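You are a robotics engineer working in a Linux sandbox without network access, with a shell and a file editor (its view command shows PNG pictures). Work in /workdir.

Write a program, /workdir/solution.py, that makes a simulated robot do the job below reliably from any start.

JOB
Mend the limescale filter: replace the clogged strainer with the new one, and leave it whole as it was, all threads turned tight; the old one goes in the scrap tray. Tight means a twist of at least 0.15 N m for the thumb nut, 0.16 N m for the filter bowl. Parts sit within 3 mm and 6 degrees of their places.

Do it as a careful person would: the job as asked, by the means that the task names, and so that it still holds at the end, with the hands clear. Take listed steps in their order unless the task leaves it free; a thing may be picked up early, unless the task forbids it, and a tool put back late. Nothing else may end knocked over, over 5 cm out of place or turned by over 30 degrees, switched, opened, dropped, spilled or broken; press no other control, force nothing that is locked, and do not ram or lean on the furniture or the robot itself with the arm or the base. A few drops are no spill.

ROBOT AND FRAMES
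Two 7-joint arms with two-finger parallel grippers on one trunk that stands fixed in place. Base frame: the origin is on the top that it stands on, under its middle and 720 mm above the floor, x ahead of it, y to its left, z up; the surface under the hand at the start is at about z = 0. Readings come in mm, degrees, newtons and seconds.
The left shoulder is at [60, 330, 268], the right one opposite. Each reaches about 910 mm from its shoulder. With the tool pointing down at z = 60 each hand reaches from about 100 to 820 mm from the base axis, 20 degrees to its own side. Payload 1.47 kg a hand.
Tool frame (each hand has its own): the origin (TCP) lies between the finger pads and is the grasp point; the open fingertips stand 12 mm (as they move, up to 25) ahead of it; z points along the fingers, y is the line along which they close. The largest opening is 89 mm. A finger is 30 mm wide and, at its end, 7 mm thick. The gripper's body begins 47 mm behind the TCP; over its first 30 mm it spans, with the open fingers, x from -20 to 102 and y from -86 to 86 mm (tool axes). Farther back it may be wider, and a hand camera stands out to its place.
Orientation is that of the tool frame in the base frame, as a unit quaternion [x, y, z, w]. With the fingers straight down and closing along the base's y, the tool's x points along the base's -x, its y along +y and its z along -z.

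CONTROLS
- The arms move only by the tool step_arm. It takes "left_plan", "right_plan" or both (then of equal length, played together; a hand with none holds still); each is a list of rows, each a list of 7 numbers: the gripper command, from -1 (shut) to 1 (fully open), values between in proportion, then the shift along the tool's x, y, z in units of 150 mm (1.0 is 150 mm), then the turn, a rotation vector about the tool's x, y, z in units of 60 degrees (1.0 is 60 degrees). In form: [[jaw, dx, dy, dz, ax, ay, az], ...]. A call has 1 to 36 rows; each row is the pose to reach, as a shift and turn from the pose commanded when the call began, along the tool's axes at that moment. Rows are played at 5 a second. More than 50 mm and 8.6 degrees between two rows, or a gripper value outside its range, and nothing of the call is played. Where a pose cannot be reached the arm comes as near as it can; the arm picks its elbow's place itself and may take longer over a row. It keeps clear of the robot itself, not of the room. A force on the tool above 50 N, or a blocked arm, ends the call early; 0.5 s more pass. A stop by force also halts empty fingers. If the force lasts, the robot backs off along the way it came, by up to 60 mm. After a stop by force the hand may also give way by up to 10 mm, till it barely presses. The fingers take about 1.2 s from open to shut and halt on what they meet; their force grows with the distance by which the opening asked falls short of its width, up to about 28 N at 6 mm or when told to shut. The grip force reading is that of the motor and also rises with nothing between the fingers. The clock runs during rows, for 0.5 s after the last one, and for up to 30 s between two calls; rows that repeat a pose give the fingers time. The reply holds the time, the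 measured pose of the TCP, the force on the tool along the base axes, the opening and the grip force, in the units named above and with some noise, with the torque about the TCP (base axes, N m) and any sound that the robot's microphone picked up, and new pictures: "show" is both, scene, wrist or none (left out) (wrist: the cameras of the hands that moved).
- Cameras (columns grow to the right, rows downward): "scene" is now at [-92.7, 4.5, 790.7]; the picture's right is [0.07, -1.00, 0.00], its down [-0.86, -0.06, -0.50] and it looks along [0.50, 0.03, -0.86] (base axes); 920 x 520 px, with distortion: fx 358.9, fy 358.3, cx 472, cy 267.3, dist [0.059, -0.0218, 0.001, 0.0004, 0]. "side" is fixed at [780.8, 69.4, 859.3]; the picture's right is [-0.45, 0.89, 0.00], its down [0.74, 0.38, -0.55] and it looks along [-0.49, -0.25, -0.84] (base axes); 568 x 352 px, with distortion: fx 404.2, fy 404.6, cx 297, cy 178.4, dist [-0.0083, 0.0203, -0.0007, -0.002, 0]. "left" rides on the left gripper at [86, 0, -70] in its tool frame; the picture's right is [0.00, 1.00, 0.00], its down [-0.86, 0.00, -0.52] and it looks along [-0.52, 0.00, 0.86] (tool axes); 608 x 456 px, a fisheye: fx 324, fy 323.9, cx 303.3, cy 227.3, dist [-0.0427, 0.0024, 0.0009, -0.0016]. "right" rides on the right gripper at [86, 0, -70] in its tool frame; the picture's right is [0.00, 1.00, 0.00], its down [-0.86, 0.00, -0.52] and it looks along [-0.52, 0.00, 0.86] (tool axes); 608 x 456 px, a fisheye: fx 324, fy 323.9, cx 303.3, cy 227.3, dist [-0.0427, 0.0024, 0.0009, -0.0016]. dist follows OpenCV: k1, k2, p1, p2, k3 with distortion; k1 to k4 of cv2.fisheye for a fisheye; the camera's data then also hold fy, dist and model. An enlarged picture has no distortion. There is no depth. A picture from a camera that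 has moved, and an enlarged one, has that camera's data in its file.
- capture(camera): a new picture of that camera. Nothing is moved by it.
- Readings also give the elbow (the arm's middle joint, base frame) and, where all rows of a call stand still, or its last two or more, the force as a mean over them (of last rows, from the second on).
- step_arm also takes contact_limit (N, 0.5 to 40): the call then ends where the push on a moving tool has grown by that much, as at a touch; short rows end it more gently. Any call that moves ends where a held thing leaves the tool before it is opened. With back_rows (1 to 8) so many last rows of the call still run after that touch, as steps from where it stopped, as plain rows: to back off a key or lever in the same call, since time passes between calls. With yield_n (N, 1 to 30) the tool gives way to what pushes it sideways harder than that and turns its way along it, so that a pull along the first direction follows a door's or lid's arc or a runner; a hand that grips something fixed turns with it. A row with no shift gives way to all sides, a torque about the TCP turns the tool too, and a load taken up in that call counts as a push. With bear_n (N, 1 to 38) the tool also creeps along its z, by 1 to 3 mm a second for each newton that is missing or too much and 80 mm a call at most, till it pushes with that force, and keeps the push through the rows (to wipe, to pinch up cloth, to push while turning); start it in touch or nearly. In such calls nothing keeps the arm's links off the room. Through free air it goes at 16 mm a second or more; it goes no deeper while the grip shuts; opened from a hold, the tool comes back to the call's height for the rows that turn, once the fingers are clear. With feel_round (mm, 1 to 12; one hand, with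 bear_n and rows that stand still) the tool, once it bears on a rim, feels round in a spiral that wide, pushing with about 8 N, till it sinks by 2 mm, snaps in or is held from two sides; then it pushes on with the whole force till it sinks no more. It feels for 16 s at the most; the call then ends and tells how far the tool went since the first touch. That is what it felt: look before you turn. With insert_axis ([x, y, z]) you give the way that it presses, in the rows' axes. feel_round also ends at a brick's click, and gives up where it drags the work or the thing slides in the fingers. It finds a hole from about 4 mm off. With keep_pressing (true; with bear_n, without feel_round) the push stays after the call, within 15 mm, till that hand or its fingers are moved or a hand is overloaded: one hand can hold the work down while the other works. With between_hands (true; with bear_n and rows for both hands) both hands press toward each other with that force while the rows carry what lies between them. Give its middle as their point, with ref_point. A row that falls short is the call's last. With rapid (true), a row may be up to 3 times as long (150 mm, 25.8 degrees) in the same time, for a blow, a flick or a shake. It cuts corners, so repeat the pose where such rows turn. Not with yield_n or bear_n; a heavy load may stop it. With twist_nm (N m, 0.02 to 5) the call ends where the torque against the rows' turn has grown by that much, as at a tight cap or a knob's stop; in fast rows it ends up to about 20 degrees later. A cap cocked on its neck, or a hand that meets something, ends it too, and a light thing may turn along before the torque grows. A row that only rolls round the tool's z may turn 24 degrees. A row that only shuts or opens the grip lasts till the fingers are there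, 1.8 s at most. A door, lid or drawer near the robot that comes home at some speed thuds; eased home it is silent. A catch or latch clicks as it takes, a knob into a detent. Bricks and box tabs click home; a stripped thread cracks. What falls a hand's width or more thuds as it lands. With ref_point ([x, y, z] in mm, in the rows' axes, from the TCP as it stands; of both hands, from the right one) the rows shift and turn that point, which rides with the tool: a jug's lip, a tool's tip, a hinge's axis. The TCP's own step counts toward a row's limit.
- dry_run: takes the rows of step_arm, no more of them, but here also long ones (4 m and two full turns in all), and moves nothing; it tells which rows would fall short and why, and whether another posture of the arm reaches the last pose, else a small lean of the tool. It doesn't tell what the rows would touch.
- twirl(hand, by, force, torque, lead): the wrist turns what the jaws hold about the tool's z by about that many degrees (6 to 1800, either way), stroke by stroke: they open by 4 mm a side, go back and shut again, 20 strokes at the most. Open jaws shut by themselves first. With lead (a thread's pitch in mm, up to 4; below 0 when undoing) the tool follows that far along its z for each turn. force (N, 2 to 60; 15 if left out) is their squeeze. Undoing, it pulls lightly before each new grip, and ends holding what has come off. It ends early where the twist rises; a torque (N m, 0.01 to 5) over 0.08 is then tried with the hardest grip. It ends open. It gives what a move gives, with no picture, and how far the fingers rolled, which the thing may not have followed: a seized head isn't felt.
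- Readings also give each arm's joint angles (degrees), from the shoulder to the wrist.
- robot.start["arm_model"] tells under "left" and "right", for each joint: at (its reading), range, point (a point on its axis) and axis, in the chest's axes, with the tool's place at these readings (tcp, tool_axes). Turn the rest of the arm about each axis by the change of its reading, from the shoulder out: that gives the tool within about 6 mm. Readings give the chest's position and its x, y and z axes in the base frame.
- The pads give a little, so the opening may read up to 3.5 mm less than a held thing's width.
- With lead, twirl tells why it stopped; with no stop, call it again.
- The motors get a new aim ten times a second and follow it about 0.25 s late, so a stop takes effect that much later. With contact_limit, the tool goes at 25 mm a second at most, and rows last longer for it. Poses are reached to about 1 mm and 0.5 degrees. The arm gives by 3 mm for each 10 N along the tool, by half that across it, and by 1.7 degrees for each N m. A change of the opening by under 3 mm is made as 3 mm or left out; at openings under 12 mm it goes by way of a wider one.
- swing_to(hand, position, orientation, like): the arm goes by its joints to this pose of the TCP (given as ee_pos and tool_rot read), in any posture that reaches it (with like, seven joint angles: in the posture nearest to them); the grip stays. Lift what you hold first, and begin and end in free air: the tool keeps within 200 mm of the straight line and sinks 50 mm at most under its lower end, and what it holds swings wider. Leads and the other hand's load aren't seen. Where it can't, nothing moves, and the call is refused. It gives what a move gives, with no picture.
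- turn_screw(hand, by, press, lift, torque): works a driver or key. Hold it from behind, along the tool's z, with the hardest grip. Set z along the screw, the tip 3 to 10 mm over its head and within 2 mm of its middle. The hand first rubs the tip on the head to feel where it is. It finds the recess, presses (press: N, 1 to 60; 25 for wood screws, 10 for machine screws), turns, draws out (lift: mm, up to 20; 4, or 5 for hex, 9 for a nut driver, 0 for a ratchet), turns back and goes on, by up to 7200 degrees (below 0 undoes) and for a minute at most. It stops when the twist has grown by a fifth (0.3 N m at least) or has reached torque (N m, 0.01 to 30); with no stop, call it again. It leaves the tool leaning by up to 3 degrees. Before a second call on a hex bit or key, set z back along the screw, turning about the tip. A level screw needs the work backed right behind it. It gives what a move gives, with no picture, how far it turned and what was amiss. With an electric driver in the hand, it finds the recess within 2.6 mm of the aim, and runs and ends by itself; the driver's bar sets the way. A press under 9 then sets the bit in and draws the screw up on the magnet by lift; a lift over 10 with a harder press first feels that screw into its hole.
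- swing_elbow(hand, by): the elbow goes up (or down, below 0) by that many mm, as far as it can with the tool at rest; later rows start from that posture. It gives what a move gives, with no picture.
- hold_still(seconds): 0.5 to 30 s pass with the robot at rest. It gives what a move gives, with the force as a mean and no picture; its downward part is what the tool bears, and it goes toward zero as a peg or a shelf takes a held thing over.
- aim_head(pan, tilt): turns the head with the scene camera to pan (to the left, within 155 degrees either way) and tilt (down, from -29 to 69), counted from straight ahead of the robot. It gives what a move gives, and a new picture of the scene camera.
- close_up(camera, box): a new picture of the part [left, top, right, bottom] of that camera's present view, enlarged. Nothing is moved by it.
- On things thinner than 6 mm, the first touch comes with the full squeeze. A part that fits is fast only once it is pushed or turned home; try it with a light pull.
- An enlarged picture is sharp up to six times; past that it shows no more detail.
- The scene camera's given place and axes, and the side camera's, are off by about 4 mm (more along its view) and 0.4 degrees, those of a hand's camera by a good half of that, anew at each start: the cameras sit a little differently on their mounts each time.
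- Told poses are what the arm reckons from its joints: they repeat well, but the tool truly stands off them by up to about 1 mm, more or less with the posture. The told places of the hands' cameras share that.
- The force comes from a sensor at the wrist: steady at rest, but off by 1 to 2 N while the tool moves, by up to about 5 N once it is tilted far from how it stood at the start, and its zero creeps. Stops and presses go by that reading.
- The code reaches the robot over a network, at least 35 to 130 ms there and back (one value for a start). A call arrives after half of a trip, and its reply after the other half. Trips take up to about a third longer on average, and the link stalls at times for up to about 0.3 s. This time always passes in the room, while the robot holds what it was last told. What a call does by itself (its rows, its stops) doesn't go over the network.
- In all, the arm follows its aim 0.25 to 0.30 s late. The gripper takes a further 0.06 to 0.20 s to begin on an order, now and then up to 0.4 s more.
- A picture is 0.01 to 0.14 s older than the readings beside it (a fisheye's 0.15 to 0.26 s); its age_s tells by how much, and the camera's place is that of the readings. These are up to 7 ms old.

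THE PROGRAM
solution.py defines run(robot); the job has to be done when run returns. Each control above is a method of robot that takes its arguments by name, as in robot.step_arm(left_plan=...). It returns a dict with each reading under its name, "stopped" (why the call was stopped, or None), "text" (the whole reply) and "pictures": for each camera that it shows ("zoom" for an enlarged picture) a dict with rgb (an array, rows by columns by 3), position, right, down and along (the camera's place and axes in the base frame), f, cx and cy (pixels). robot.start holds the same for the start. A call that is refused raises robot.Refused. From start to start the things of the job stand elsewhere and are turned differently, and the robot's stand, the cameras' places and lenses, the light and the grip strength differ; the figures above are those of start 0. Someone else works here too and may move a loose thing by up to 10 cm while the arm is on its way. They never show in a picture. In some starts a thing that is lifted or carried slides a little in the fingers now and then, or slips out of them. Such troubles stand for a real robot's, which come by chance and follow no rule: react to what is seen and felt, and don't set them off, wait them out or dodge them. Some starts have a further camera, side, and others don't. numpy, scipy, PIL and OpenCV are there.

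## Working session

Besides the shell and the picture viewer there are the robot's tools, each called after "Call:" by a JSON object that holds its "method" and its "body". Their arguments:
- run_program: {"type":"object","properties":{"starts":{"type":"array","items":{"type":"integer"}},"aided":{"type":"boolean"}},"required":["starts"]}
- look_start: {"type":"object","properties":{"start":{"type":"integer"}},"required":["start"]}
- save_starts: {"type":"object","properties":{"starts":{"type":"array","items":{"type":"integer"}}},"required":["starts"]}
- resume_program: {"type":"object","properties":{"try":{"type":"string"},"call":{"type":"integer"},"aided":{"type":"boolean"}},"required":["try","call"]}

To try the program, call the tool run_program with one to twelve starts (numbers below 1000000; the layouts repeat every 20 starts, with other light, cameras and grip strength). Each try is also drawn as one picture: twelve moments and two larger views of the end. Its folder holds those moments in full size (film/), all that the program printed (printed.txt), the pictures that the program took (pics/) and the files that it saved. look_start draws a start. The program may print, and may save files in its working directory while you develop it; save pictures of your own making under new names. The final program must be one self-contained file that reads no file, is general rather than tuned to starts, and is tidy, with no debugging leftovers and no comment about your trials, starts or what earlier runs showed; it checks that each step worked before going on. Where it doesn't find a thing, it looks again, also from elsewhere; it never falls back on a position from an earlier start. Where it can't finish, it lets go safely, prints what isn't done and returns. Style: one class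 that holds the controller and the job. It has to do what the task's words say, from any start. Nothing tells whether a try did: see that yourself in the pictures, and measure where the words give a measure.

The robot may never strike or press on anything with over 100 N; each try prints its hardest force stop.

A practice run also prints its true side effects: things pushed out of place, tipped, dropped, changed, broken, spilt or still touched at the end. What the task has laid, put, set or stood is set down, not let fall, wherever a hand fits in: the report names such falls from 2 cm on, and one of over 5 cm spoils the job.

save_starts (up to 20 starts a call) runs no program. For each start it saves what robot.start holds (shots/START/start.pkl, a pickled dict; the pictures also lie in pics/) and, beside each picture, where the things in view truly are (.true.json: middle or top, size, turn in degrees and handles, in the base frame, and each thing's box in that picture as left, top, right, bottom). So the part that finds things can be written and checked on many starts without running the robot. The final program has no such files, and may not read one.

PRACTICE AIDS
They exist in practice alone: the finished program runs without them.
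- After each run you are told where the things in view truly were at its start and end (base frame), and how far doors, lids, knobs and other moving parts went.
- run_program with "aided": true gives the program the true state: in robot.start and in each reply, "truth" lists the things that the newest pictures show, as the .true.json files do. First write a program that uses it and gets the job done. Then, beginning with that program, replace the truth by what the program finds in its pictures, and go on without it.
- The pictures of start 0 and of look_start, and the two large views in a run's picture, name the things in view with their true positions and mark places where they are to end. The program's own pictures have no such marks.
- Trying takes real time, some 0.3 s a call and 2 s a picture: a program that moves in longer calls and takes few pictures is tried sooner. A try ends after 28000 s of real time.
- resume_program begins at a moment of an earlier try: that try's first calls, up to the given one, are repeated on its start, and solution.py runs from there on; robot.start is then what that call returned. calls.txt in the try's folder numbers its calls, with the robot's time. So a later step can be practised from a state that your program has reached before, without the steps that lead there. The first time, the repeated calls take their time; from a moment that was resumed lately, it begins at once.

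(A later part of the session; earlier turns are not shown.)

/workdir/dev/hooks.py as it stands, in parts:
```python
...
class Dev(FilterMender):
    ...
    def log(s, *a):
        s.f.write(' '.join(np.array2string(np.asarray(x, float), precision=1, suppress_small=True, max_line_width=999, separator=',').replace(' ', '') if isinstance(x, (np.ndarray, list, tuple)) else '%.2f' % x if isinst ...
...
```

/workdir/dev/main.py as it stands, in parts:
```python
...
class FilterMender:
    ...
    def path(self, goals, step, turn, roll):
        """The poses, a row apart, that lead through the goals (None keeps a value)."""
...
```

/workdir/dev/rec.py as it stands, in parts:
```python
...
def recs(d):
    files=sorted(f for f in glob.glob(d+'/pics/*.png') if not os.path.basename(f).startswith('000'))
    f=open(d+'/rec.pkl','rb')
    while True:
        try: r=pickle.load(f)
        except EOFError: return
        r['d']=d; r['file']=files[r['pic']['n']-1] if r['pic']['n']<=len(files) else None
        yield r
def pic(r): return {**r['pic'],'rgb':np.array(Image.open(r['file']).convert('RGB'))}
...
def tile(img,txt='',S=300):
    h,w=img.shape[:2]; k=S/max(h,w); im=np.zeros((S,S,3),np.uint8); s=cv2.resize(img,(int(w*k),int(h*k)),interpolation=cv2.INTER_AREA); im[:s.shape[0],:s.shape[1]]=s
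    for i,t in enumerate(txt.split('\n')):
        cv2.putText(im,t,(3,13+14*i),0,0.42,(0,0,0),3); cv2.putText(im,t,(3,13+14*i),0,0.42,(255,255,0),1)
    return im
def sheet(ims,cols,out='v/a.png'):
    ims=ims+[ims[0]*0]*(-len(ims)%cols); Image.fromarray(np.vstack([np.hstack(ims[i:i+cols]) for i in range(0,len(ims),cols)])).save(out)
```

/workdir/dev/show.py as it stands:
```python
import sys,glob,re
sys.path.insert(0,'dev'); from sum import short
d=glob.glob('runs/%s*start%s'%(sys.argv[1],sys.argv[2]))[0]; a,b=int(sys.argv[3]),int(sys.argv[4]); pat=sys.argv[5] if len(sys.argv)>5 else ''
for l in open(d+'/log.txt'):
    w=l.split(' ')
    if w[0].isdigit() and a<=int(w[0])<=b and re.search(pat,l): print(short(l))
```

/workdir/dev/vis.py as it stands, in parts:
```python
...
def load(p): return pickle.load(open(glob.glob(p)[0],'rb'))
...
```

```bash
cd /workdir && grep -h 'STOP' runs/018_start102/log.txt | grep -v 'changed by as much' | cut -c1-230 | head -8; echo; python dev/show.py 018 102 14 50 | grep -v -E 'SHORT|FIT calibrate' | cut -c1-140 | head -30;  echo; python dev/show.py 018 106 378 412 | cut -c1-140
```

```text
226 M lower_onto_filter<refit t329 [359.9,-95.8,74.4,52.8,0.7] F [-1.,-1.5,-0.4] Mz 0.01 g 42.3 el [85.,-286.,561.] STOP 3 (right hand): the force on the tool passed its limit at 72 N (the readings are from the right tool went sin
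248 M lower_onto_filter<refit t362 [359.3,-95.3,79.5,53.2,0.1] F [0.2,0.,0.3] Mz 0.02 g 44.1 el [71.,-272.,560.] STOP 3 (right hand): it sank and bears again, or is held from two sides; the commanded pos the right tool went since 
270 M lower_onto_filter<refit t395 [358.3,-96.4,97.1,53.2,0.5] F [0.2,-0.1,0.3] Mz 0.02 g 42. el [44.,-263.,558.] STOP 3 (right hand): it sank and bears again, or is held from two sides; the commanded pos the right tool went since
312 M lower_onto_filter<refit t452 [358.7,-95.7,141.9,53.2,0.8] F [-0.1,0.8,-0.5] Mz -0.01 g 28.1 el [-1.,-249.,548.] STOP 3 (right hand): it sank and bears again, or is held from two sides; the commanded pos the right tool went s
346 M screw<tighten t509 [358.5,-96.5,134.9,121.6,0.1] F [-0.4,-0.4,-0.5] Mz -0.07 g 28.1 el [42.,-301.,564.] STOP 4 (right hand): the torque grew by the amount asked; the commanded pose is now the me stops so far: 1, the hardest 
364 M screw<tighten t532 [358.1,-96.8,135.,65.9,0.] F [-0.5,-0.3,0.3] Mz -0.06 g 28.4 el [39.,-296.,563.] STOP 6 (right hand): the torque grew by the amount asked; the commanded pose is now the me stops so far: 1, the hardest at 7
376 M screw<tighten t550 [358.,-96.9,134.9,56.1,0.1] F [0.4,-0.3,0.7] Mz -0.10 g 28.7 el [40.,-298.,563.] STOP 21 (right hand): the torque grew by the amount asked; the commanded pose is now the m stops so far: 1, the hardest at 7
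388 M screw<tighten t568 [358.3,-96.4,134.9,26.5,0.2] F [-0.4,-0.1,0.1] Mz -0.16 g 28.7 el [38.,-296.,563.] STOP 24 (right hand): the torque grew by the amount asked; the commanded pose is now the m stops so far: 1, the hardest at

14 M calibrate<run_step t25 [357.5,-95.2,230.2,-81.8,-0.] F [-0.1,0.1,0.] Mz 0.00 g 88.7
16 M calibrate<run_step t28 [357.3,-95.3,229.9,38.4,0.1] F [-0.2,0.,-0.1] Mz 0.01 g 88.7
18 M calibrate<run_step t31 [356.7,-95.1,230.2,158.4,0.3] F [-0.1,0.,0.1] Mz 0.00 g 88.7
20 M calibrate<run_step t33 [357.1,-95.1,164.9,158.4,-0.2] F [0.,0.1,0.2] Mz 0.01 g 88.7
22 M calibrate<run_step t36 [357.1,-95.,164.9,38.4,-0.2] F [0.,0.,0.] Mz 0.00 g 88.7
24 M calibrate<run_step t39 [356.9,-94.9,164.9,-81.6,-0.2] F [-0.2,-0.2,0.] Mz 0.00 g 88.7
25 CAL right [0.5,1.1,-0.,0.,0.1,-0.] 100.27 [358.3,-97.3,0.]
25 STEP lay_aside filter bowl t39
27 M travel<find_in_filter t41 [358.2,-97.5,190.,-82.1,-0.2] F [-0.1,0.1,0.] Mz 0.01 g 88.7
28 FIT find_in_filter filter bowl match 0.94 [358.1,-97.,141.7] tilt [-0.,0.] err [1.1,1.,-0.5]
31 M travel<grasp t43 [357.9,-97.8,194.5,-112.3,0.2] F [-0.1,0.,0.1] Mz 0.00 g 49.9
32 M grasp<take t44 [358.4,-97.5,174.3,-112.2,0.3] F [-0.1,0.1,0.] Mz 0.00 g 49.9
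33 M grasp<take t46 [357.9,-97.9,156.1,-112.2,0.3] F [-0.1,0.4,0.] Mz 0.00 g 49.9
34 M set_jaws<shut_on t48 [358.,-97.7,156.3,-112.2,0.3] F [-0.3,0.1,0.2] Mz 0.00 g 35.7
36 M screw<unscrew t51 [357.8,-97.5,158.8,188.,-0.] F [-1.,-0.7,0.7] Mz -0.02 g 35.7
36 H filter bowl [0.9,-0.7,72.8,-0.]
37 M comes_off<unscrew t52 [357.8,-97.5,158.8,188.,-0.] F [-0.4,-0.6,-0.4] Mz 0.00 g 35.7 STOP the force on the tool chan
38 M set_jaws<release t53 [357.7,-97.4,157.5,188.,0.] F [-0.2,0.1,0.] Mz 0.00 g 48.4
40 M regrip<unscrew t57 [358.7,-97.5,158.3,-112.4,-0.1] F [-0.2,0.1,0.1] Mz 0.01 g 48.4
41 M set_jaws<shut_on t59 [358.3,-97.3,158.3,-111.9,0.3] F [-1.3,0.,0.6] Mz 0.00 g 35.1
43 M screw<unscrew t62 [358.4,-97.4,160.5,188.,-0.] F [-2.6,-1.1,3.4] Mz -0.02 g 35.1
43 H filter bowl [1.5,-0.7,72.5,-0.]
44 M comes_off<unscrew t63 [358.4,-97.5,160.5,187.9,0.1] F [-0.5,0.,-0.1] Mz 0.01 g 35.1 STOP the force on the tool chan
45 M set_jaws<release t64 [358.3,-97.6,159.5,187.9,0.1] F [-0.4,-0.2,0.1] Mz 0.01 g 48.4
47 M regrip<unscrew t68 [358.3,-97.4,159.7,-112.2,0.3] F [-0.1,-0.4,0.2] Mz -0.01 g 48.4
48 M set_jaws<shut_on t70 [358.3,-97.4,159.7,-112.2,0.3] F [-0.1,0.,0.2] Mz 0.01 g 35.7
50 M screw<unscrew t73 [358.2,-97.5,162.1,188.3,-0.1] F [-1.3,-1.7,3.2] Mz -0.03 g 35.7
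50 H filter bowl [1.4,-0.6,73.1,-0.1]

378 M lift<take t573 [184.5,-28.5,160.6,157.3,-0.] F [-0.4,0.2,-0.8] Mz -0.01 g 35.1
378 H filter bowl [-0.6,0.,72.6,-0.]
379 FIT sight_held filter bowl match 0.88 [185.,-29.,145.6] tilt [0.,0.1] err [0.,-0.,-0.5]
379 FIT sight_held filter bowl match 0.88 [184.9,-29.,145.8] tilt [-0.,-0.1] err [-0.1,0.,-0.4]
381 M travel<lower_onto_filter t577 [233.9,132.2,265.2,159.3,0.1] F [-0.1,0.2,-0.9] Mz -0.01 g 35.1
382 FIT sight_axis<lower_onto_filter filter head match 0.59 [234.1,131.7,0.] tilt [-0.,-0.] err [0.1,-0.3,0.]
383 FIT sight_held filter bowl match 0.88 [234.3,132.,250.1] tilt [-0.,-0.4] err [0.3,0.,-0.1]
383 FIT sight_held filter bowl match 0.89 [234.5,131.9,249.8] tilt [-0.,0.] err [0.5,-0.1,-0.4]
384 M lower_onto_filter<refit t580 [234.1,131.3,260.2,159.3,0.1] F [-0.2,0.2,-0.9] Mz -0.01 g 35.1
385 M lower_onto_filter<refit t584 [234.,131.7,166.8,159.3,0.1] F [-0.4,-0.4,0.5] Mz 0.00 g 35.1 STOP the force on the tool chan
385 SLIDE filter bowl [-0.,0.5,76.8,-0.1]
386 M lower_onto_filter<refit t602 [233.8,131.7,166.6,160.1,-0.2] F [2.2,-1.9,11.] Mz -0.02 g 35.1  the right tool went since the first touc
387 M lower_onto_filter<refit t603 [233.9,131.7,166.6,160.,-0.1] F [-0.7,-0.3,0.6] Mz 0.01 g 35.1 STOP the force on the tool chan
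388 M lower_onto_filter<refit t609 [233.4,129.4,167.3,159.9,-0.] F [1.,4.3,-1.9] Mz -0.04 g 35.1 STOP it sank and bears again, o
389 M lower_onto_filter<refit t610 [233.7,130.9,167.,160.,0.2] F [1.7,5.3,-1.1] Mz -0.02 g 35.1 STOP the force on the tool chan
390 M lower_onto_filter<refit t617 [233.6,129.6,167.2,159.6,0.1] F [1.9,4.1,-2.] Mz -0.02 g 35.1 STOP it sank and bears again, o
390 TROUBLE RuntimeError('the filter bowl does not go down over the rod')
391 M lift<recover t618 [233.2,129.7,168.1,159.6,-0.] F [-0.3,-0.1,2.2] Mz -0.02 g 35.1 STOP the force on the tool chan
391 MOVED filter head [233.,133.,60.,-97.,0.] [232.,127.,60.,-97.,0.]
391 MOVED new strainer [233.,133.,45.,-94.,0.] [232.,126.,45.,-93.,0.]
391 MOVED spacer disc [234.,132.,60.,-95.,0.] [232.,127.,60.,-95.,0.]
391 MOVED carbon cartridge [234.,132.,75.,-22.,0.] [232.,127.,75.,-22.,0.]
391 MOVED softener cartridge [233.,133.,97.,18.,0.] [232.,127.,97.,18.,0.]
391 MOVED thumb nut [234.,132.,114.,87.,0.] [232.,127.,114.,88.,0.]
392 M lift<recover t619 [233.2,129.7,168.1,159.6,-0.] F [0.,0.,2.8] Mz 0.00 g 35.1
393 M set_jaws<release t620 [233.6,129.,166.4,159.7,0.3] F [0.1,0.1,0.1] Mz -0.01 g 48.4
394 M recover t621 [233.1,129.1,189.3,159.7,0.3] F [0.1,0.4,-0.1] Mz -0.02 g 48.4
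394 STEP refit filter bowl t621
396 M travel<find_in_filter t623 [233.4,131.1,188.9,159.2,0.2] F [0.1,0.2,-0.2] Mz -0.01 g 48.4
397 FIT find_in_filter filter bowl match 0.33 [232.9,133.7,140.4] tilt [-0.,-0.] err [-1.1,2.7,-9.8]
397 REJECT filter bowl
397 FIT find_in_filter filter bowl match 0.98 [235.8,131.8,149.4] tilt [1.3,-0.1] err [1.8,0.8,-0.7]
400 M travel<grasp t627 [233.6,131.4,204.1,-80.7,0.] F [0.,0.2,-0.3] Mz 0.00 g 48.4
401 M grasp<take t629 [234.3,131.7,183.8,-80.6,0.] F [-0.4,0.3,0.3] Mz 0.01 g 51.3
402 M grasp<take t630 [234.4,131.5,165.7,-80.6,0.2] F [0.1,0.1,0.4] Mz -0.01 g 51.3
403 M set_jaws<shut_on t632 [234.5,131.5,165.9,-80.6,0.] F [0.4,0.1,0.6] Mz 0.00 g 35.7
405 M screw<unscrew t635 [234.9,131.2,167.7,219.4,-0.4] F [0.2,0.2,-0.7] Mz -0.01 g 35.1
405 MOVED filter head [232.,127.,60.,-97.,0.] [236.,131.,60.,-60.,0.]
405 MOVED new strainer [232.,126.,45.,-93.,0.] [236.,131.,45.,-56.,0.]
405 MOVED spacer disc [232.,127.,60.,-95.,0.] [236.,131.,60.,-58.,0.]
405 MOVED carbon cartridge [232.,127.,75.,-22.,0.] [236.,131.,75.,15.,0.]
405 MOVED softener cartridge [232.,127.,97.,18.,0.] [236.,131.,97.,55.,0.]
405 MOVED thumb nut [232.,127.,114.,88.,0.] [236.,131.,114.,125.,0.]
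405 H filter bowl [-1.5,0.7,74.7,-0.4]
406 M comes_off<unscrew t636 [234.3,131.6,171.,219.4,-0.2] F [0.3,0.3,-0.9] Mz -0.01 g 35.1
407 M lift<take t641 [234.,130.9,260.5,219.4,-0.2] F [-0.1,0.4,-1.] Mz 0.00 g 35.1
408 FIT sight_held filter bowl match 0.81 [235.2,132.1,244.6] tilt [0.,-0.5] err [-0.8,0.1,0.5]
408 FIT sight_held filter bowl match 0.77 [235.8,132.6,243.9] tilt [0.,-0.2] err [-0.2,0.6,-0.2]
410 M travel<lower_onto_filter t643 [234.2,131.3,266.1,204.5,-0.4] F [-0.1,0.4,-0.5] Mz 0.00 g 35.1
411 FIT sight_axis<lower_onto_filter filter head match 0.61 [235.9,131.,0.] tilt [-0.,-0.] err [-0.1,-0.,0.]
412 FIT sight_held filter bowl match 0.88 [236.5,132.4,249.6] tilt [-0.,0.1] err [0.5,0.4,-0.6]
412 FIT sight_held filter bowl match 0.86 [236.4,132.4,249.6] tilt [0.,0.3] err [0.4,0.4,-0.5]
```

```bash
cd /workdir && python dev/show.py 018 102 214 230 | cut -c1-150; grep -E '^226 ' runs/018_start102/log.txt; python dev/show.py 018 102 243 249 | cut -c1-150;  python dev/show.py 018 102 308 318 | cut -c1-150; grep -h CAL runs/01[678]*/log.txt | cut -c1-80 | head -40
```

```text
215 M grasp<take t305 [161.8,85.8,57.4,91.,0.1] F [-0.1,-0.2,-0.2] Mz 0.00 g 55.1
216 M grasp<take t306 [162.8,85.8,39.9,91.,0.2] F [0.,0.,-0.1] Mz 0.02 g 55.1
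217 M set_jaws<shut_on t308 [162.3,85.8,39.3,91.,0.1] F [0.1,-0.2,0.1] Mz 0.01 g 42.3
218 M lift<take t310 [162.4,85.8,69.4,91.,0.2] F [-0.3,-0.3,-0.3] Mz 0.01 g 42.3
218 H new strainer [-1.9,-0.4,23.4,-0.2]
219 FIT sight_held new strainer match 0.92 [162.3,85.6,55.3] tilt [0.,0.2] err [0.3,1.6,-1.7]
219 FIT sight_held new strainer match 0.92 [162.3,85.6,55.3] tilt [0.,0.1] err [0.3,1.6,-1.7]
221 M travel<lower_onto_filter t314 [359.2,-96.7,189.4,53.1,-0.3] F [-0.1,-0.2,-0.3] Mz 0.01 g 42.3
222 FIT sight_axis<lower_onto_filter filter head match 0.68 [358.9,-96.3,0.] tilt [0.,-0.] err [1.9,1.7,0.]
223 FIT sight_held new strainer match 0.82 [358.7,-96.9,175.2] tilt [0.,0.] err [0.7,1.1,-0.8]
223 FIT sight_held new strainer match 0.82 [358.8,-96.9,175.3] tilt [-0.,-0.] err [0.8,1.1,-0.7]
224 M lower_onto_filter<refit t317 [359.2,-95.4,163.9,53.1,0.4] F [0.1,-0.1,-0.3] Mz 0.01 g 42.3
225 M lower_onto_filter<refit t319 [360.,-95.9,142.4,52.8,0.1] F [-0.2,-0.2,-0.4] Mz 0.00 g 42.3 STOP the force on the tool chan
225 SLIDE new strainer [-2.1,-0.9,24.4,3.9]
226 M lower_onto_filter<refit t329 [359.9,-95.8,74.4,52.8,0.7] F [-1.,-1.5,-0.4] Mz 0.01 g 42.3 STOP the force on the tool pass
226 SLIDE new strainer [-2.4,-0.9,24.4,-0.7]
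227 M lower_onto_filter<refit t330 [359.8,-95.8,74.7,52.9,0.9] F [-2.3,-0.9,-1.2] Mz 0.00 g 42.3  stops so far: 1, the hardest at 72 N
228 M set_jaws<release t331 [360.5,-95.4,75.4,52.9,0.9] F [0.,0.,-0.1] Mz 0.01 g 55.1  stops so far: 1, the hardest at 72 N
228 MOVED new strainer [358.,-97.,51.,-73.,0.] [357.,-97.,45.,-81.,0.]
229 M refit<run_step t332 [359.8,-95.6,190.1,52.8,0.8] F [-0.3,-0.1,-0.5] Mz 0.00 g 55.1  stops so far: 1, the hardest at 72 N
226 M lower_onto_filter<refit t329 [359.9,-95.8,74.4,52.8,0.7] F [-1.,-1.5,-0.4] Mz 0.01 g 42.3 el [85.,-286.,561.] STOP 3 (right hand): the force on the tool passed its limit at 72 N (the readings are from the right tool went since the first touch: [0.4, 0.8, 0.1] stops so far: 1, the hardest at 72 N
226 SLIDE new strainer [-2.4,-0.9,24.4,-0.7]
243 M travel<lower_onto_filter t350 [358.8,-95.5,190.3,53.,-0.3] F [0.1,-0.2,-0.6] Mz 0.01 g 44.1  stops so far: 1, the hardest at 72 N
244 FIT sight_axis<lower_onto_filter filter head match 0.73 [358.9,-95.2,0.] tilt [-0.,0.] err [1.9,1.8,0.]
245 FIT sight_held spacer disc match 0.85 [357.6,-96.9,172.2] tilt [0.,-0.6] err [0.6,1.1,-0.8]
245 FIT sight_held spacer disc match 0.85 [357.6,-96.9,172.2] tilt [-0.,-0.5] err [0.6,1.1,-0.8]
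246 M lower_onto_filter<refit t353 [359.3,-93.6,154.4,53.5,0.4] F [-0.1,0.,-0.1] Mz 0.01 g 44.1  stops so far: 1, the hardest at 72 N
247 M lower_onto_filter<refit t354 [360.8,-93.7,132.4,53.2,-0.1] F [0.,-0.2,-0.3] Mz 0.01 g 44.1 STOP the force on the tool chan
248 M lower_onto_filter<refit t362 [359.3,-95.3,79.5,53.2,0.1] F [0.2,0.,0.3] Mz 0.02 g 44.1 STOP it sank and bears again, o
248 SLIDE spacer disc [-2.8,-0.8,19.5,-0.1]
249 M lower_onto_filter<refit t363 [359.4,-95.3,79.5,53.2,0.1] F [0.,-0.2,0.] Mz 0.02 g 44.1  stops so far: 1, the hardest at 72 N
308 FIT sight_axis<lower_onto_filter filter head match 0.63 [358.9,-95.8,0.] tilt [0.,0.] err [1.9,1.2,0.]
309 FIT sight_held thumb nut match 0.91 [358.2,-96.5,175.] tilt [0.,-0.2] err [0.2,1.5,-0.]
309 FIT sight_held thumb nut match 0.90 [358.,-96.8,174.5] tilt [-0.,0.] err [-0.,1.2,-0.5]
310 M lower_onto_filter<refit t443 [359.5,-94.8,154.7,53.2,-0.2] F [-0.1,-0.1,-0.1] Mz 0.01 g 28.1  stops so far: 1, the hardest at 72 N
311 M lower_onto_filter<refit t445 [359.9,-95.3,145.4,53.1,-0.2] F [-0.4,0.,-0.2] Mz 0.01 g 28.1 STOP the force on the tool chan
312 M lower_onto_filter<refit t452 [358.7,-95.7,141.9,53.2,0.8] F [-0.1,0.8,-0.5] Mz -0.01 g 28.1 STOP it sank and bears again, o
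313 M lower_onto_filter<refit t453 [358.7,-95.7,141.9,53.2,0.8] F [-0.2,0.,0.1] Mz -0.01 g 28.1 STOP the force on the tool chan
314 FIT sight_held thumb nut match 0.90 [358.5,-95.8,127.3] tilt [0.,0.3] err [1.5,1.2,0.3]
314 FIT sight_held thumb nut match 0.90 [358.6,-95.7,127.4] tilt [0.,0.1] err [1.6,1.3,0.4]
316 M screw<tighten t459 [358.,-96.6,140.6,-112.2,0.8] F [-4.9,-2.3,4.6] Mz 0.04 g 28.1  stops so far: 1, the hardest at 72 N
316 SLIDE thumb nut [0.5,0.7,19.6,-0.8]
317 M set_jaws<release t460 [358.9,-95.5,140.5,-112.2,0.8] F [-0.1,-0.1,0.] Mz 0.01 g 41.2  stops so far: 1, the hardest at 72 N
25 CAL right [-4.4,2.,5.,-0.1,-0.2,-0.] 100.43 [245.1,147.2,0.]
24 CAL right [2.4,2.2,-4.2,0.,0.1,-0.] 99.98 [295.,-76.,0.]
25 CAL right [1.7,1.2,1.1,-0.3,0.1,-0.] 100.04 [215.7,143.6,0.]
25 CAL right [-1.7,1.7,0.,0.,-0.,-0.] 99.29 [216.7,125.8,0.]
24 CAL right [-2.1,0.,-1.2,0.3,0.,0.] 101.30 [417.,-70.5,0.]
25 CAL right [-2.1,0.9,0.7,-0.,-0.1,-0.] 99.12 [357.7,-98.,0.]
25 CAL right [-1.,1.3,2.6,-0.1,-0.1,-0.] 99.58 [214.,126.5,0.]
25 CAL right [0.3,2.9,0.1,-0.1,-0.,-0.] 100.18 [217.2,132.,0.]
24 CAL right [-1.2,-2.,1.4,0.,-0.1,0.] 100.55 [381.,-80.,0.]
24 CAL right [-0.2,1.5,2.,0.2,-0.,-0.] 99.23 [345.5,-1.7,0.]
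24 CAL right [-0.1,2.1,-1.9,-0.,0.,-0.] 99.51 [405.3,-50.2,0.]
24 CAL right [-1.3,0.,-2.,0.1,-0.,-0.] 99.84 [386.,-101.6,0.]
24 CAL left [-0.6,2.8,1.9,-0.1,-0.,-0.] 99.49 [302.3,-77.5,0.]
24 CAL right [-2.9,0.4,1.3,0.1,-0.1,-0.] 99.81 [406.4,-92.3,0.]
24 CAL right [-0.4,-0.4,-3.1,-0.4,0.,0.] 99.34 [372.7,-112.7,0.]
24 CAL right [2.3,2.,-1.3,-0.1,0.1,-0.] 99.88 [313.2,-90.2,0.]
24 CAL right [-1.9,1.,1.3,-0.,-0.1,-0.] 99.94 [365.2,-114.4,0.]
25 CAL right [-1.3,2.4,1.,-0.1,-0.1,-0.] 98.16 [233.1,133.1,0.]
24 CAL right [-3.3,0.2,3.6,-0.4,-0.1,0.] 99.96 [325.4,-33.8,0.]
25 CAL right [-1.6,1.7,-0.2,0.1,-0.,-0.] 98.25 [231.8,139.3,0.]
24 CAL left [-3.3,0.,3.2,-0.,-0.1,0.] 100.02 [406.4,-92.2,0.]
25 CAL right [0.,-0.1,1.6,0.,-0.,-0.] 99.97 [244.5,147.8,0.]
25 CAL right [0.5,1.1,-0.,0.,0.1,-0.] 100.27 [358.3,-97.3,0.]
24 CAL right [1.,-1.,1.9,0.,-0.,0.] 99.35 [372.7,-112.2,0.]
25 CAL right [0.2,-0.7,1.9,-0.1,-0.,0.] 99.92 [214.1,126.,0.]
25 CAL right [0.6,3.1,-0.7,0.1,0.,-0.] 99.61 [233.2,133.6,0.]
24 CAL right [-1.3,2.,1.5,-0.,-0.1,-0.] 99.12 [325.,-34.1,0.]
25 CAL right [1.8,1.6,-0.5,-0.,0.,-0.] 100.02 [217.1,131.7,0.]
24 CAL right [-0.9,-2.,1.1,0.1,-0.1,0.] 100.84 [381.,-79.8,0.]
24 CAL left [-0.7,2.8,2.1,-0.1,-0.,-0.] 99.25 [302.2,-77.7,0.]
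24 CAL right [-1.9,0.9,1.5,-0.1,-0.1,-0.] 99.91 [365.2,-114.5,0.]
25 CAL right [-1.,1.8,-1.,0.2,-0.,-0.] 99.02 [231.8,139.1,0.]
```

```bash
cd /workdir && cat > /tmp/a1.py <<'E'
import sys,glob,re,numpy as np
for r in sys.argv[1:]:
  for d in sorted(glob.glob('runs/%s*'%r)):
    cal=None;V=[];yaw=0;feel=0;H=[]
    for l in open(d+'/log.txt'):
        if ' CAL ' in l: cal=np.array(eval(l.split()[-1]))
        m=re.match(r'\d+ M \S+ t\d+ (\[.*?\])',l)
        if m: p=eval(m[1]); yaw=p[3]
        if 'since the first touch' in l: feel+=1
        if 'MOVED filter head' in l: break
        m=re.match(r'(\d+) FIT sight_axis\S* filter head match ([\d.]+) (\[.*?\])',l)
        if m:
            e=(np.array(eval(m[3]))-cal)[:2]; c,s=np.cos(np.radians(yaw)),np.sin(np.radians(yaw)); V.append([e[0]*c+e[1]*s,-e[0]*s+e[1]*c])
        m=re.match(r'(\d+) FIT fit_part<sight_held .* match ([\d.]+) (\[.*?\])',l)
        if m and float(m[2])>0.6:
            e=(np.array(eval(m[3]))-p[:3])[:2]; c,s=np.cos(np.radians(yaw)),np.sin(np.radians(yaw)); H.append([e[0]*c+e[1]*s,-e[0]*s+e[1]*c])
    V=np.array(V);H=np.array(H); print(d[5:],'along %.1f±%.1f across %.1f±%.1f max %.1f'%(V[:,0].mean(),V[:,0].std(),V[:,1].mean(),V[:,1].std(),np.hypot(*V.T).max()),'held x %.1f y %.1f'%tuple(np.median(H,0)),'feel',feel)
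E
python /tmp/a1.py 017 018
```

```text
017_start12 along -0.1±0.2 across -0.2±0.2 max 1.0 held x 0.5 y -0.1 feel 0
017_start16 along 0.2±0.2 across 0.2±0.2 max 0.9 held x -0.2 y 0.1 feel 0
017_start17 along -0.0±0.5 across 0.1±0.4 max 1.0 held x -0.1 y 0.0 feel 0
017_start18 along 0.2±0.2 across -0.1±0.1 max 0.6 held x -0.1 y 0.1 feel 1
017_start19 along 0.3±0.2 across -0.2±0.2 max 0.8 held x -0.4 y -0.1 feel 1
017_start20 along 0.1±0.3 across 0.2±0.3 max 1.6 held x -0.3 y -0.0 feel 1
017_start23 along 0.0±0.1 across 0.0±0.1 max 0.4 held x -0.2 y -0.0 feel 2
017_start31 along 0.3±0.3 across 0.1±0.2 max 0.9 held x -0.4 y 0.1 feel 0
017_start4 along 0.0±0.2 across 0.0±0.2 max 0.6 held x -0.3 y -0.0 feel 0
017_start6 along 0.2±0.8 across -0.1±0.2 max 1.3 held x -0.1 y -0.2 feel 1
017_start7 along 0.0±0.2 across -0.1±0.1 max 0.6 held x -0.2 y 0.1 feel 0
017_start8 along -0.1±0.3 across -0.2±0.2 max 1.4 held x 0.2 y 0.1 feel 0
018_start100 along 0.1±0.1 across -0.0±0.2 max 0.5 held x -0.3 y -0.0 feel 0
018_start101 along 0.2±0.2 across 0.1±0.2 max 0.8 held x 0.1 y 0.0 feel 1
018_start102 along 1.2±0.7 across -0.1±0.9 max 2.6 held x -0.9 y 0.1 feel 4
018_start103 along 0.2±0.2 across 0.2±0.1 max 0.6 held x -0.2 y -0.1 feel 1
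018_start105 along 0.0±0.2 across -0.1±0.2 max 0.5 held x 0.4 y 0.0 feel 0
018_start106 along 0.1±0.8 across -0.4±1.0 max 2.1 held x -0.1 y 0.1 feel 6
018_start107 along 0.4±0.2 across 0.1±0.2 max 0.8 held x 0.1 y -0.1 feel 0
018_start109 along 0.2±0.1 across -0.0±0.2 max 0.6 held x -0.2 y 0.1 feel 1
018_start12 along -0.1±0.1 across 0.1±0.2 max 0.5 held x 0.3 y -0.1 feel 0
018_start19 along -0.1±0.4 across 0.1±0.5 max 1.0 held x -0.2 y -0.2 feel 2
018_start4 along 0.1±0.2 across 0.1±0.1 max 0.5 held x -0.2 y 0.0 feel 0
018_start8 along 0.2±0.4 across 0.1±0.2 max 0.7 held x -0.2 y 0.1 feel 0
```

```bash
cd /workdir && cat > /tmp/a2.py <<'E'
import sys; sys.path.insert(0,'dev')
from rec import *
for d in sys.argv[1:]:
  print(d)
  for r in recs(d):
    if r['kind']=='fit' and r['name']=='filter head':
        R=r['R']; print(r['call'],'yaw %.0f'%np.degrees(np.arctan2(R[1,0],R[0,0])),'tcp',r['tcp'].round(1),'fit',r['result']['point'][:2].round(1),'m %.2f'%r['result']['match'],'truth',r['truth']['filter head']['centre'][:2],r['truth']['filter head']['yaw'])
E
python /tmp/a2.py runs/018_start102 runs/018_start106; cat dev/rec.py
```

```text
runs/018_start102
71 yaw 173 tcp [358.6 -97.4 190. ] fit [358.5 -96.7] m 0.58 truth [357.0, -98.0] -42.0
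142 yaw 53 tcp [358.1 -96.5 190. ] fit [358.9 -96.6] m 0.59 truth [357.0, -98.0] -42.0
159 yaw 83 tcp [359.3 -97.7 189.7] fit [358.6 -96.3] m 0.67 truth [357.0, -98.0] -42.0
176 yaw 83 tcp [358.1 -96.7 190.6] fit [358.7 -96.6] m 0.61 truth [357.0, -98.0] -42.0
193 yaw 53 tcp [358.4 -97.  189.3] fit [358.7 -96.8] m 0.65 truth [357.0, -98.0] -42.0
222 yaw 53 tcp [359.2 -96.7 189.4] fit [358.9 -96.3] m 0.68 truth [357.0, -98.0] -42.0
232 yaw 53 tcp [359.1 -96.3 189.8] fit [358.8 -95.5] m 0.67 truth [357.0, -97.0] -43.0
244 yaw 53 tcp [358.8 -95.5 190.3] fit [358.9 -95.2] m 0.73 truth [357.0, -97.0] -43.0
254 yaw 53 tcp [359.  -94.5 189.6] fit [358.8 -95.5] m 0.74 truth [357.0, -97.0] -43.0
266 yaw 53 tcp [358.1 -95.7 190. ] fit [359.  -95.6] m 0.72 truth [357.0, -97.0] -43.0
276 yaw 53 tcp [359.1 -95.5 190. ] fit [359.  -95.5] m 0.72 truth [357.0, -97.0] -43.0
288 yaw 83 tcp [358.5 -96.  189.7] fit [358.5 -95. ] m 0.62 truth [357.0, -97.0] -43.0
296 yaw 83 tcp [358.4 -94.8 190. ] fit [358.9 -95.4] m 0.54 truth [357.0, -97.0] -43.0
308 yaw 53 tcp [358.9 -95.4 189.7] fit [358.9 -95.8] m 0.63 truth [357.0, -97.0] -43.0
407 yaw 173 tcp [359.2 -95.2 191.2] fit [358.6 -95.4] m 0.60 truth [357.0, -97.0] -43.0
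419 yaw 173 tcp [358.9 -94.9 266.8] fit [358.3 -94.7] m 0.59 truth [357.0, -97.0] -43.0
runs/018_start106
71 yaw -156 tcp [232.7 134.  190.1] fit [233.4 133.8] m 0.65 truth [233.0, 134.0] -97.0
142 yaw 174 tcp [232.8 133.8 189.8] fit [233.5 133.5] m 0.64 truth [233.0, 134.0] -97.0
159 yaw -66 tcp [233.8 134.1 190.1] fit [233.2 133.6] m 0.73 truth [233.0, 134.0] -97.0
176 yaw 10 tcp [231.7 133.3 190.7] fit [233.5 133.2] m 0.70 truth [233.0, 134.0] -97.0
193 yaw 9 tcp [234.4 132.9 191.1] fit [233.2 133.5] m 0.63 truth [233.0, 134.0] -97.0
222 yaw 10 tcp [232.9 133.1 189.8] fit [233.2 134. ] m 0.73 truth [233.0, 133.0] -97.0
232 yaw 10 tcp [233.4 133.9 189.4] fit [233.4 132. ] m 0.72 truth [233.0, 132.0] -97.0
244 yaw 10 tcp [232.5 131.7 189.5] fit [233.6 132. ] m 0.74 truth [233.0, 132.0] -97.0
254 yaw 9 tcp [233.9 132.3 189.7] fit [233.7 132.1] m 0.74 truth [233.0, 132.0] -97.0
266 yaw 24 tcp [233.6 132.3 190.2] fit [233.8 131.8] m 0.70 truth [233.0, 132.0] -97.0
274 yaw 24 tcp [233.4 131.5 189.3] fit [233.9 132.3] m 0.65 truth [233.0, 132.0] -97.0
286 yaw -66 tcp [233.  132.3 190.3] fit [233.3 132.1] m 0.83 truth [233.0, 132.0] -97.0
294 yaw -66 tcp [233.5 131.8 189.8] fit [233.5 132.2] m 0.67 truth [233.0, 132.0] -97.0
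306 yaw -66 tcp [233.8 132.4 190.1] fit [233.7 132.3] m 0.65 truth [233.0, 132.0] -97.0
370 yaw 160 tcp [233.7 132.4 189.9] fit [234.  131.7] m 0.67 truth [234.0, 132.0] -98.0
382 yaw 159 tcp [233.9 132.2 265.2] fit [234.1 131.7] m 0.59 truth [234.0, 132.0] -98.0
411 yaw -156 tcp [234.2 131.3 266.1] fit [235.9 131. ] m 0.61 truth [236.0, 131.0] -60.0
import pickle,glob,os,sys,numpy as np,cv2
from types import SimpleNamespace as NS
sys.path.insert(0,'/workdir/dev')
import main
from main import *
from PIL import Image
np.set_printoptions(precision=2,suppress=True,linewidth=200)
def recs(d):
    files=sorted(f for f in glob.glob(d+'/pics/*.png') if not os.path.basename(f).startswith('000'))
    f=open(d+'/rec.pkl','rb')
    while True:
        try: r=pickle.load(f)
        except EOFError: return
        r['d']=d; r['file']=files[r['pic']['n']-1] if r['pic']['n']<=len(files) else None
        yield r
def pic(r): return {**r['pic'],'rgb':np.array(Image.open(r['file']).convert('RGB'))}
def mender(r):
    m=FilterMender(NS(start={'chest position':[0,0,268]})); m.scale=r['scale']; m.bare=r['bare']; m.axis=r['axis']; return m
def tile(img,txt='',S=300):
    h,w=img.shape[:2]; k=S/max(h,w); im=np.zeros((S,S,3),np.uint8); s=cv2.resize(img,(int(w*k),int(h*k)),interpolation=cv2.INTER_AREA); im[:s.shape[0],:s.shape[1]]=s
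    for i,t in enumerate(txt.split('\n')):
        cv2.putText(im,t,(3,13+14*i),0,0.42,(0,0,0),3); cv2.putText(im,t,(3,13+14*i),0,0.42,(255,255,0),1)
    return im
def sheet(ims,cols,out='v/a.png'):
    ims=ims+[ims[0]*0]*(-len(ims)%cols); Image.fromarray(np.vstack([np.hstack(ims[i:i+cols]) for i in range(0,len(ims),cols)])).save(out)
```

```bash
cd /workdir && python dev/show.py 018 19 299 328 | cut -c1-150; cat > /tmp/v1.py <<'E'
import sys; sys.path.insert(0,'dev')
from rec import *
d=sys.argv[1]; calls=[int(c) for c in sys.argv[2:]]; seen=set(); ims=[]
for r in recs(d):
    if r['call'] in calls and r['call'] not in seen:
        seen.add(r['call']); ims.append(tile(pic(r)['rgb'],str(r['call']),450))
sheet(ims,min(3,len(ims)))
E
python /tmp/v1.py runs/018_start19 309 310 317 324
```

```text
299 M grasp<take t450 [330.4,49.9,26.8,89.,-0.1] F [-0.1,0.2,-0.1] Mz 0.00 g 43.2
300 M set_jaws<shut_on t451 [330.1,49.6,27.1,89.,-0.1] F [-0.1,0.,-0.2] Mz 0.00 g 27.9
301 M lift<take t453 [330.2,49.5,56.5,88.9,-0.1] F [0.1,0.2,-0.5] Mz 0.00 g 27.9
301 H thumb nut [0.5,-1.2,21.5,-0.1]
302 FIT sight_held thumb nut match 0.89 [330.2,48.9,40.8] tilt [-0.,0.4] err [0.2,-1.1,-0.2]
302 FIT sight_held thumb nut match 0.89 [330.2,49.,40.9] tilt [0.,0.3] err [0.2,-1.,-0.1]
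304 M travel<lower_onto_filter t456 [300.6,-77.7,189.5,75.5,0.] F [-0.4,0.2,-0.2] Mz 0.00 g 0. STOP the held thing left the to
304 MOVED thumb nut [330.,50.,35.,-167.,0.] [311.,-29.,13.,-168.,0.]
304 TROUBLE RuntimeError('the thumb nut slipped out of the fingers')
305 M set_jaws<release t458 [300.7,-77.9,189.8,75.6,-0.1] F [0.1,0.1,-0.1] Mz -0.01 g 40.8
306 M recover t459 [300.7,-77.9,189.8,75.6,-0.1] F [-0.1,0.1,0.] Mz -0.01 g 40.8
306 STEP refit thumb nut t459
308 M travel<find_in_filter t460 [300.7,-77.9,189.8,75.6,-0.1] F [-0.3,0.2,-0.2] Mz -0.01 g 40.8
309 FIT sight_axis<find_in_filter filter head match 0.54 [301.3,-77.6,0.] tilt [0.,0.] err [1.3,-0.6,0.]
309 FIT find_in_filter thumb nut match 0.21 [299.4,-79.1,116.3] tilt [-0.,-0.] err [-11.6,-50.1,97.3]
309 REJECT thumb nut
309 FIT find_in_filter thumb nut match 0.28 [300.2,-79.3,118.5] tilt [1.9,-5.9] err [-10.8,-50.3,99.5]
309 REJECT thumb nut
311 M travel<hover t465 [301.3,-78.4,84.8,75.8,-0.1] F [-4.8,6.8,20.9] Mz 0.01 g 44.4
312 FIT hover thumb nut match 0.39 [292.7,-83.8,7.1] tilt [-0.,-0.] err [-18.3,-54.8,-11.9]
312 REJECT thumb nut
313 LOC find_on_table<take green 0.45 [325.3,-43.6,0.] 0.41 [459.3,-129.6,0.]
314 FIT find_on_table thumb nut match 0.70 [309.2,-27.6,17.] tilt [-0.,-0.] err [-1.8,1.4,-2.]
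316 M travel<hover t469 [309.4,-26.,72.9,79.6,0.3] F [-0.1,0.2,0.1] Mz 0.00 g 42.3
317 FIT hover thumb nut match 0.85 [311.8,-27.8,20.6] tilt [0.,0.] err [0.8,1.2,1.6]
319 M grasp<take t471 [311.5,-28.2,53.1,80.,-0.1] F [-0.1,0.,-0.1] Mz 0.00 g 42.3
320 M grasp<take t473 [312.5,-28.6,37.8,80.2,-0.2] F [2.2,0.,0.] Mz 0.02 g 42. STOP the force on the tool chan
320 TROUBLE RuntimeError('the fingers met something beside the thumb nut')
321 M recover t476 [311.3,-27.9,189.9,80.2,-0.2] F [-0.3,0.,-0.2] Mz -0.01 g 42.3
321 STEP refit thumb nut t476
323 M travel<hover t478 [311.4,-28.,84.6,80.,-0.1] F [-0.2,-0.1,-0.3] Mz 0.00 g 42.3
324 FIT hover thumb nut match 0.88 [311.9,-28.3,20.] tilt [0.,0.] err [0.9,0.7,1.]
326 M grasp<take t480 [311.7,-28.5,52.5,80.2,-0.1] F [-0.1,0.1,0.] Mz -0.01 g 42.3
327 M grasp<take t482 [312.6,-28.9,37.6,80.,-0.5] F [0.3,0.3,0.1] Mz -0.01 g 42.3 STOP the force on the tool chan
327 TROUBLE RuntimeError('the fingers met something beside the thumb nut')
328 M recover t484 [311.7,-28.8,190.1,80.,0.] F [-0.1,-0.2,0.2] Mz -0.01 g 42.3
328 STEP refit thumb nut t484
```

View /workdir/v/a.png

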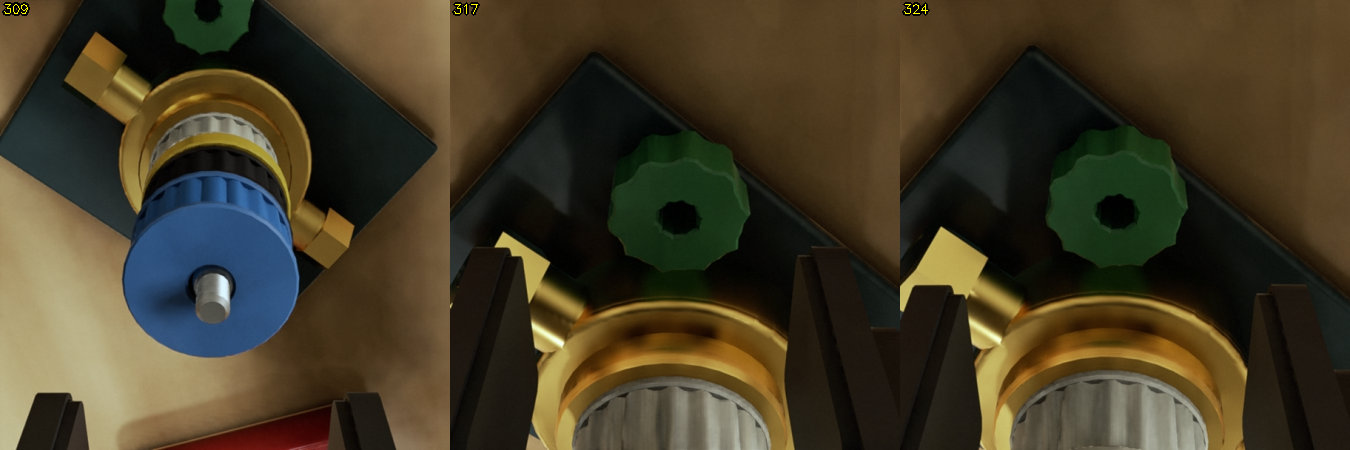

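```bash
cd /workdir && grep -h MOVED runs/017_start19/log.txt runs/017_start17/log.txt | head -4 | cut -c1-120; grep -h 'STEP' runs/017_start19/log.txt | tr '\n' ';' | cut -c1-600; grep LOC runs/017_start23/log.txt | awk '$1>397{print $1}' | head -7 | tr '\n' ' ' > /tmp/c; python /tmp/v1.py runs/017_start23 $(cut -d' ' -f1-6 /tmp/c); python - <<'E'
import pickle,glob
s=pickle.load(open(glob.glob('/workdir/shots/*/start.pkl')[0],'rb')); print(s['arm_model']['right']['range'])
E
```

```text
225 MOVED new strainer [302.,-77.,50.,-119.,1.] [302.,-78.,45.,-119.,0.]
361 MOVED filter bowl [179.,35.,58.,44.,0.] [244.,28.,62.,43.,7.]
362 MOVED filter bowl [244.,28.,62.,43.,7.] [256.,26.,61.,43.,5.]
363 MOVED filter bowl [256.,26.,61.,43.,5.] [250.,27.,58.,43.,1.]
5 STEP calibrate t11;24 STEP lay_aside filter bowl t36;67 STEP lay_aside thumb nut t98;138 STEP lay_aside softener cartridge t204;155 STEP lay_aside carbon cartridge t226;172 STEP lay_aside spacer disc t250;189 STEP discard clogged strainer t275;209 STEP refit new strainer t303;229 STEP refit spacer disc t332;249 STEP refit carbon cartridge t361;269 STEP refit softener cartridge t389;291 STEP refit thumb nut t424;359 STEP refit filter bowl t532;
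[[-175.0, 175.0], [-116.0, 118.0], [-175.0, 175.0], [-3.0, 181.0], [-175.0, 175.0], [-95.0, 178.0], [-175.0, 175.0]]
```

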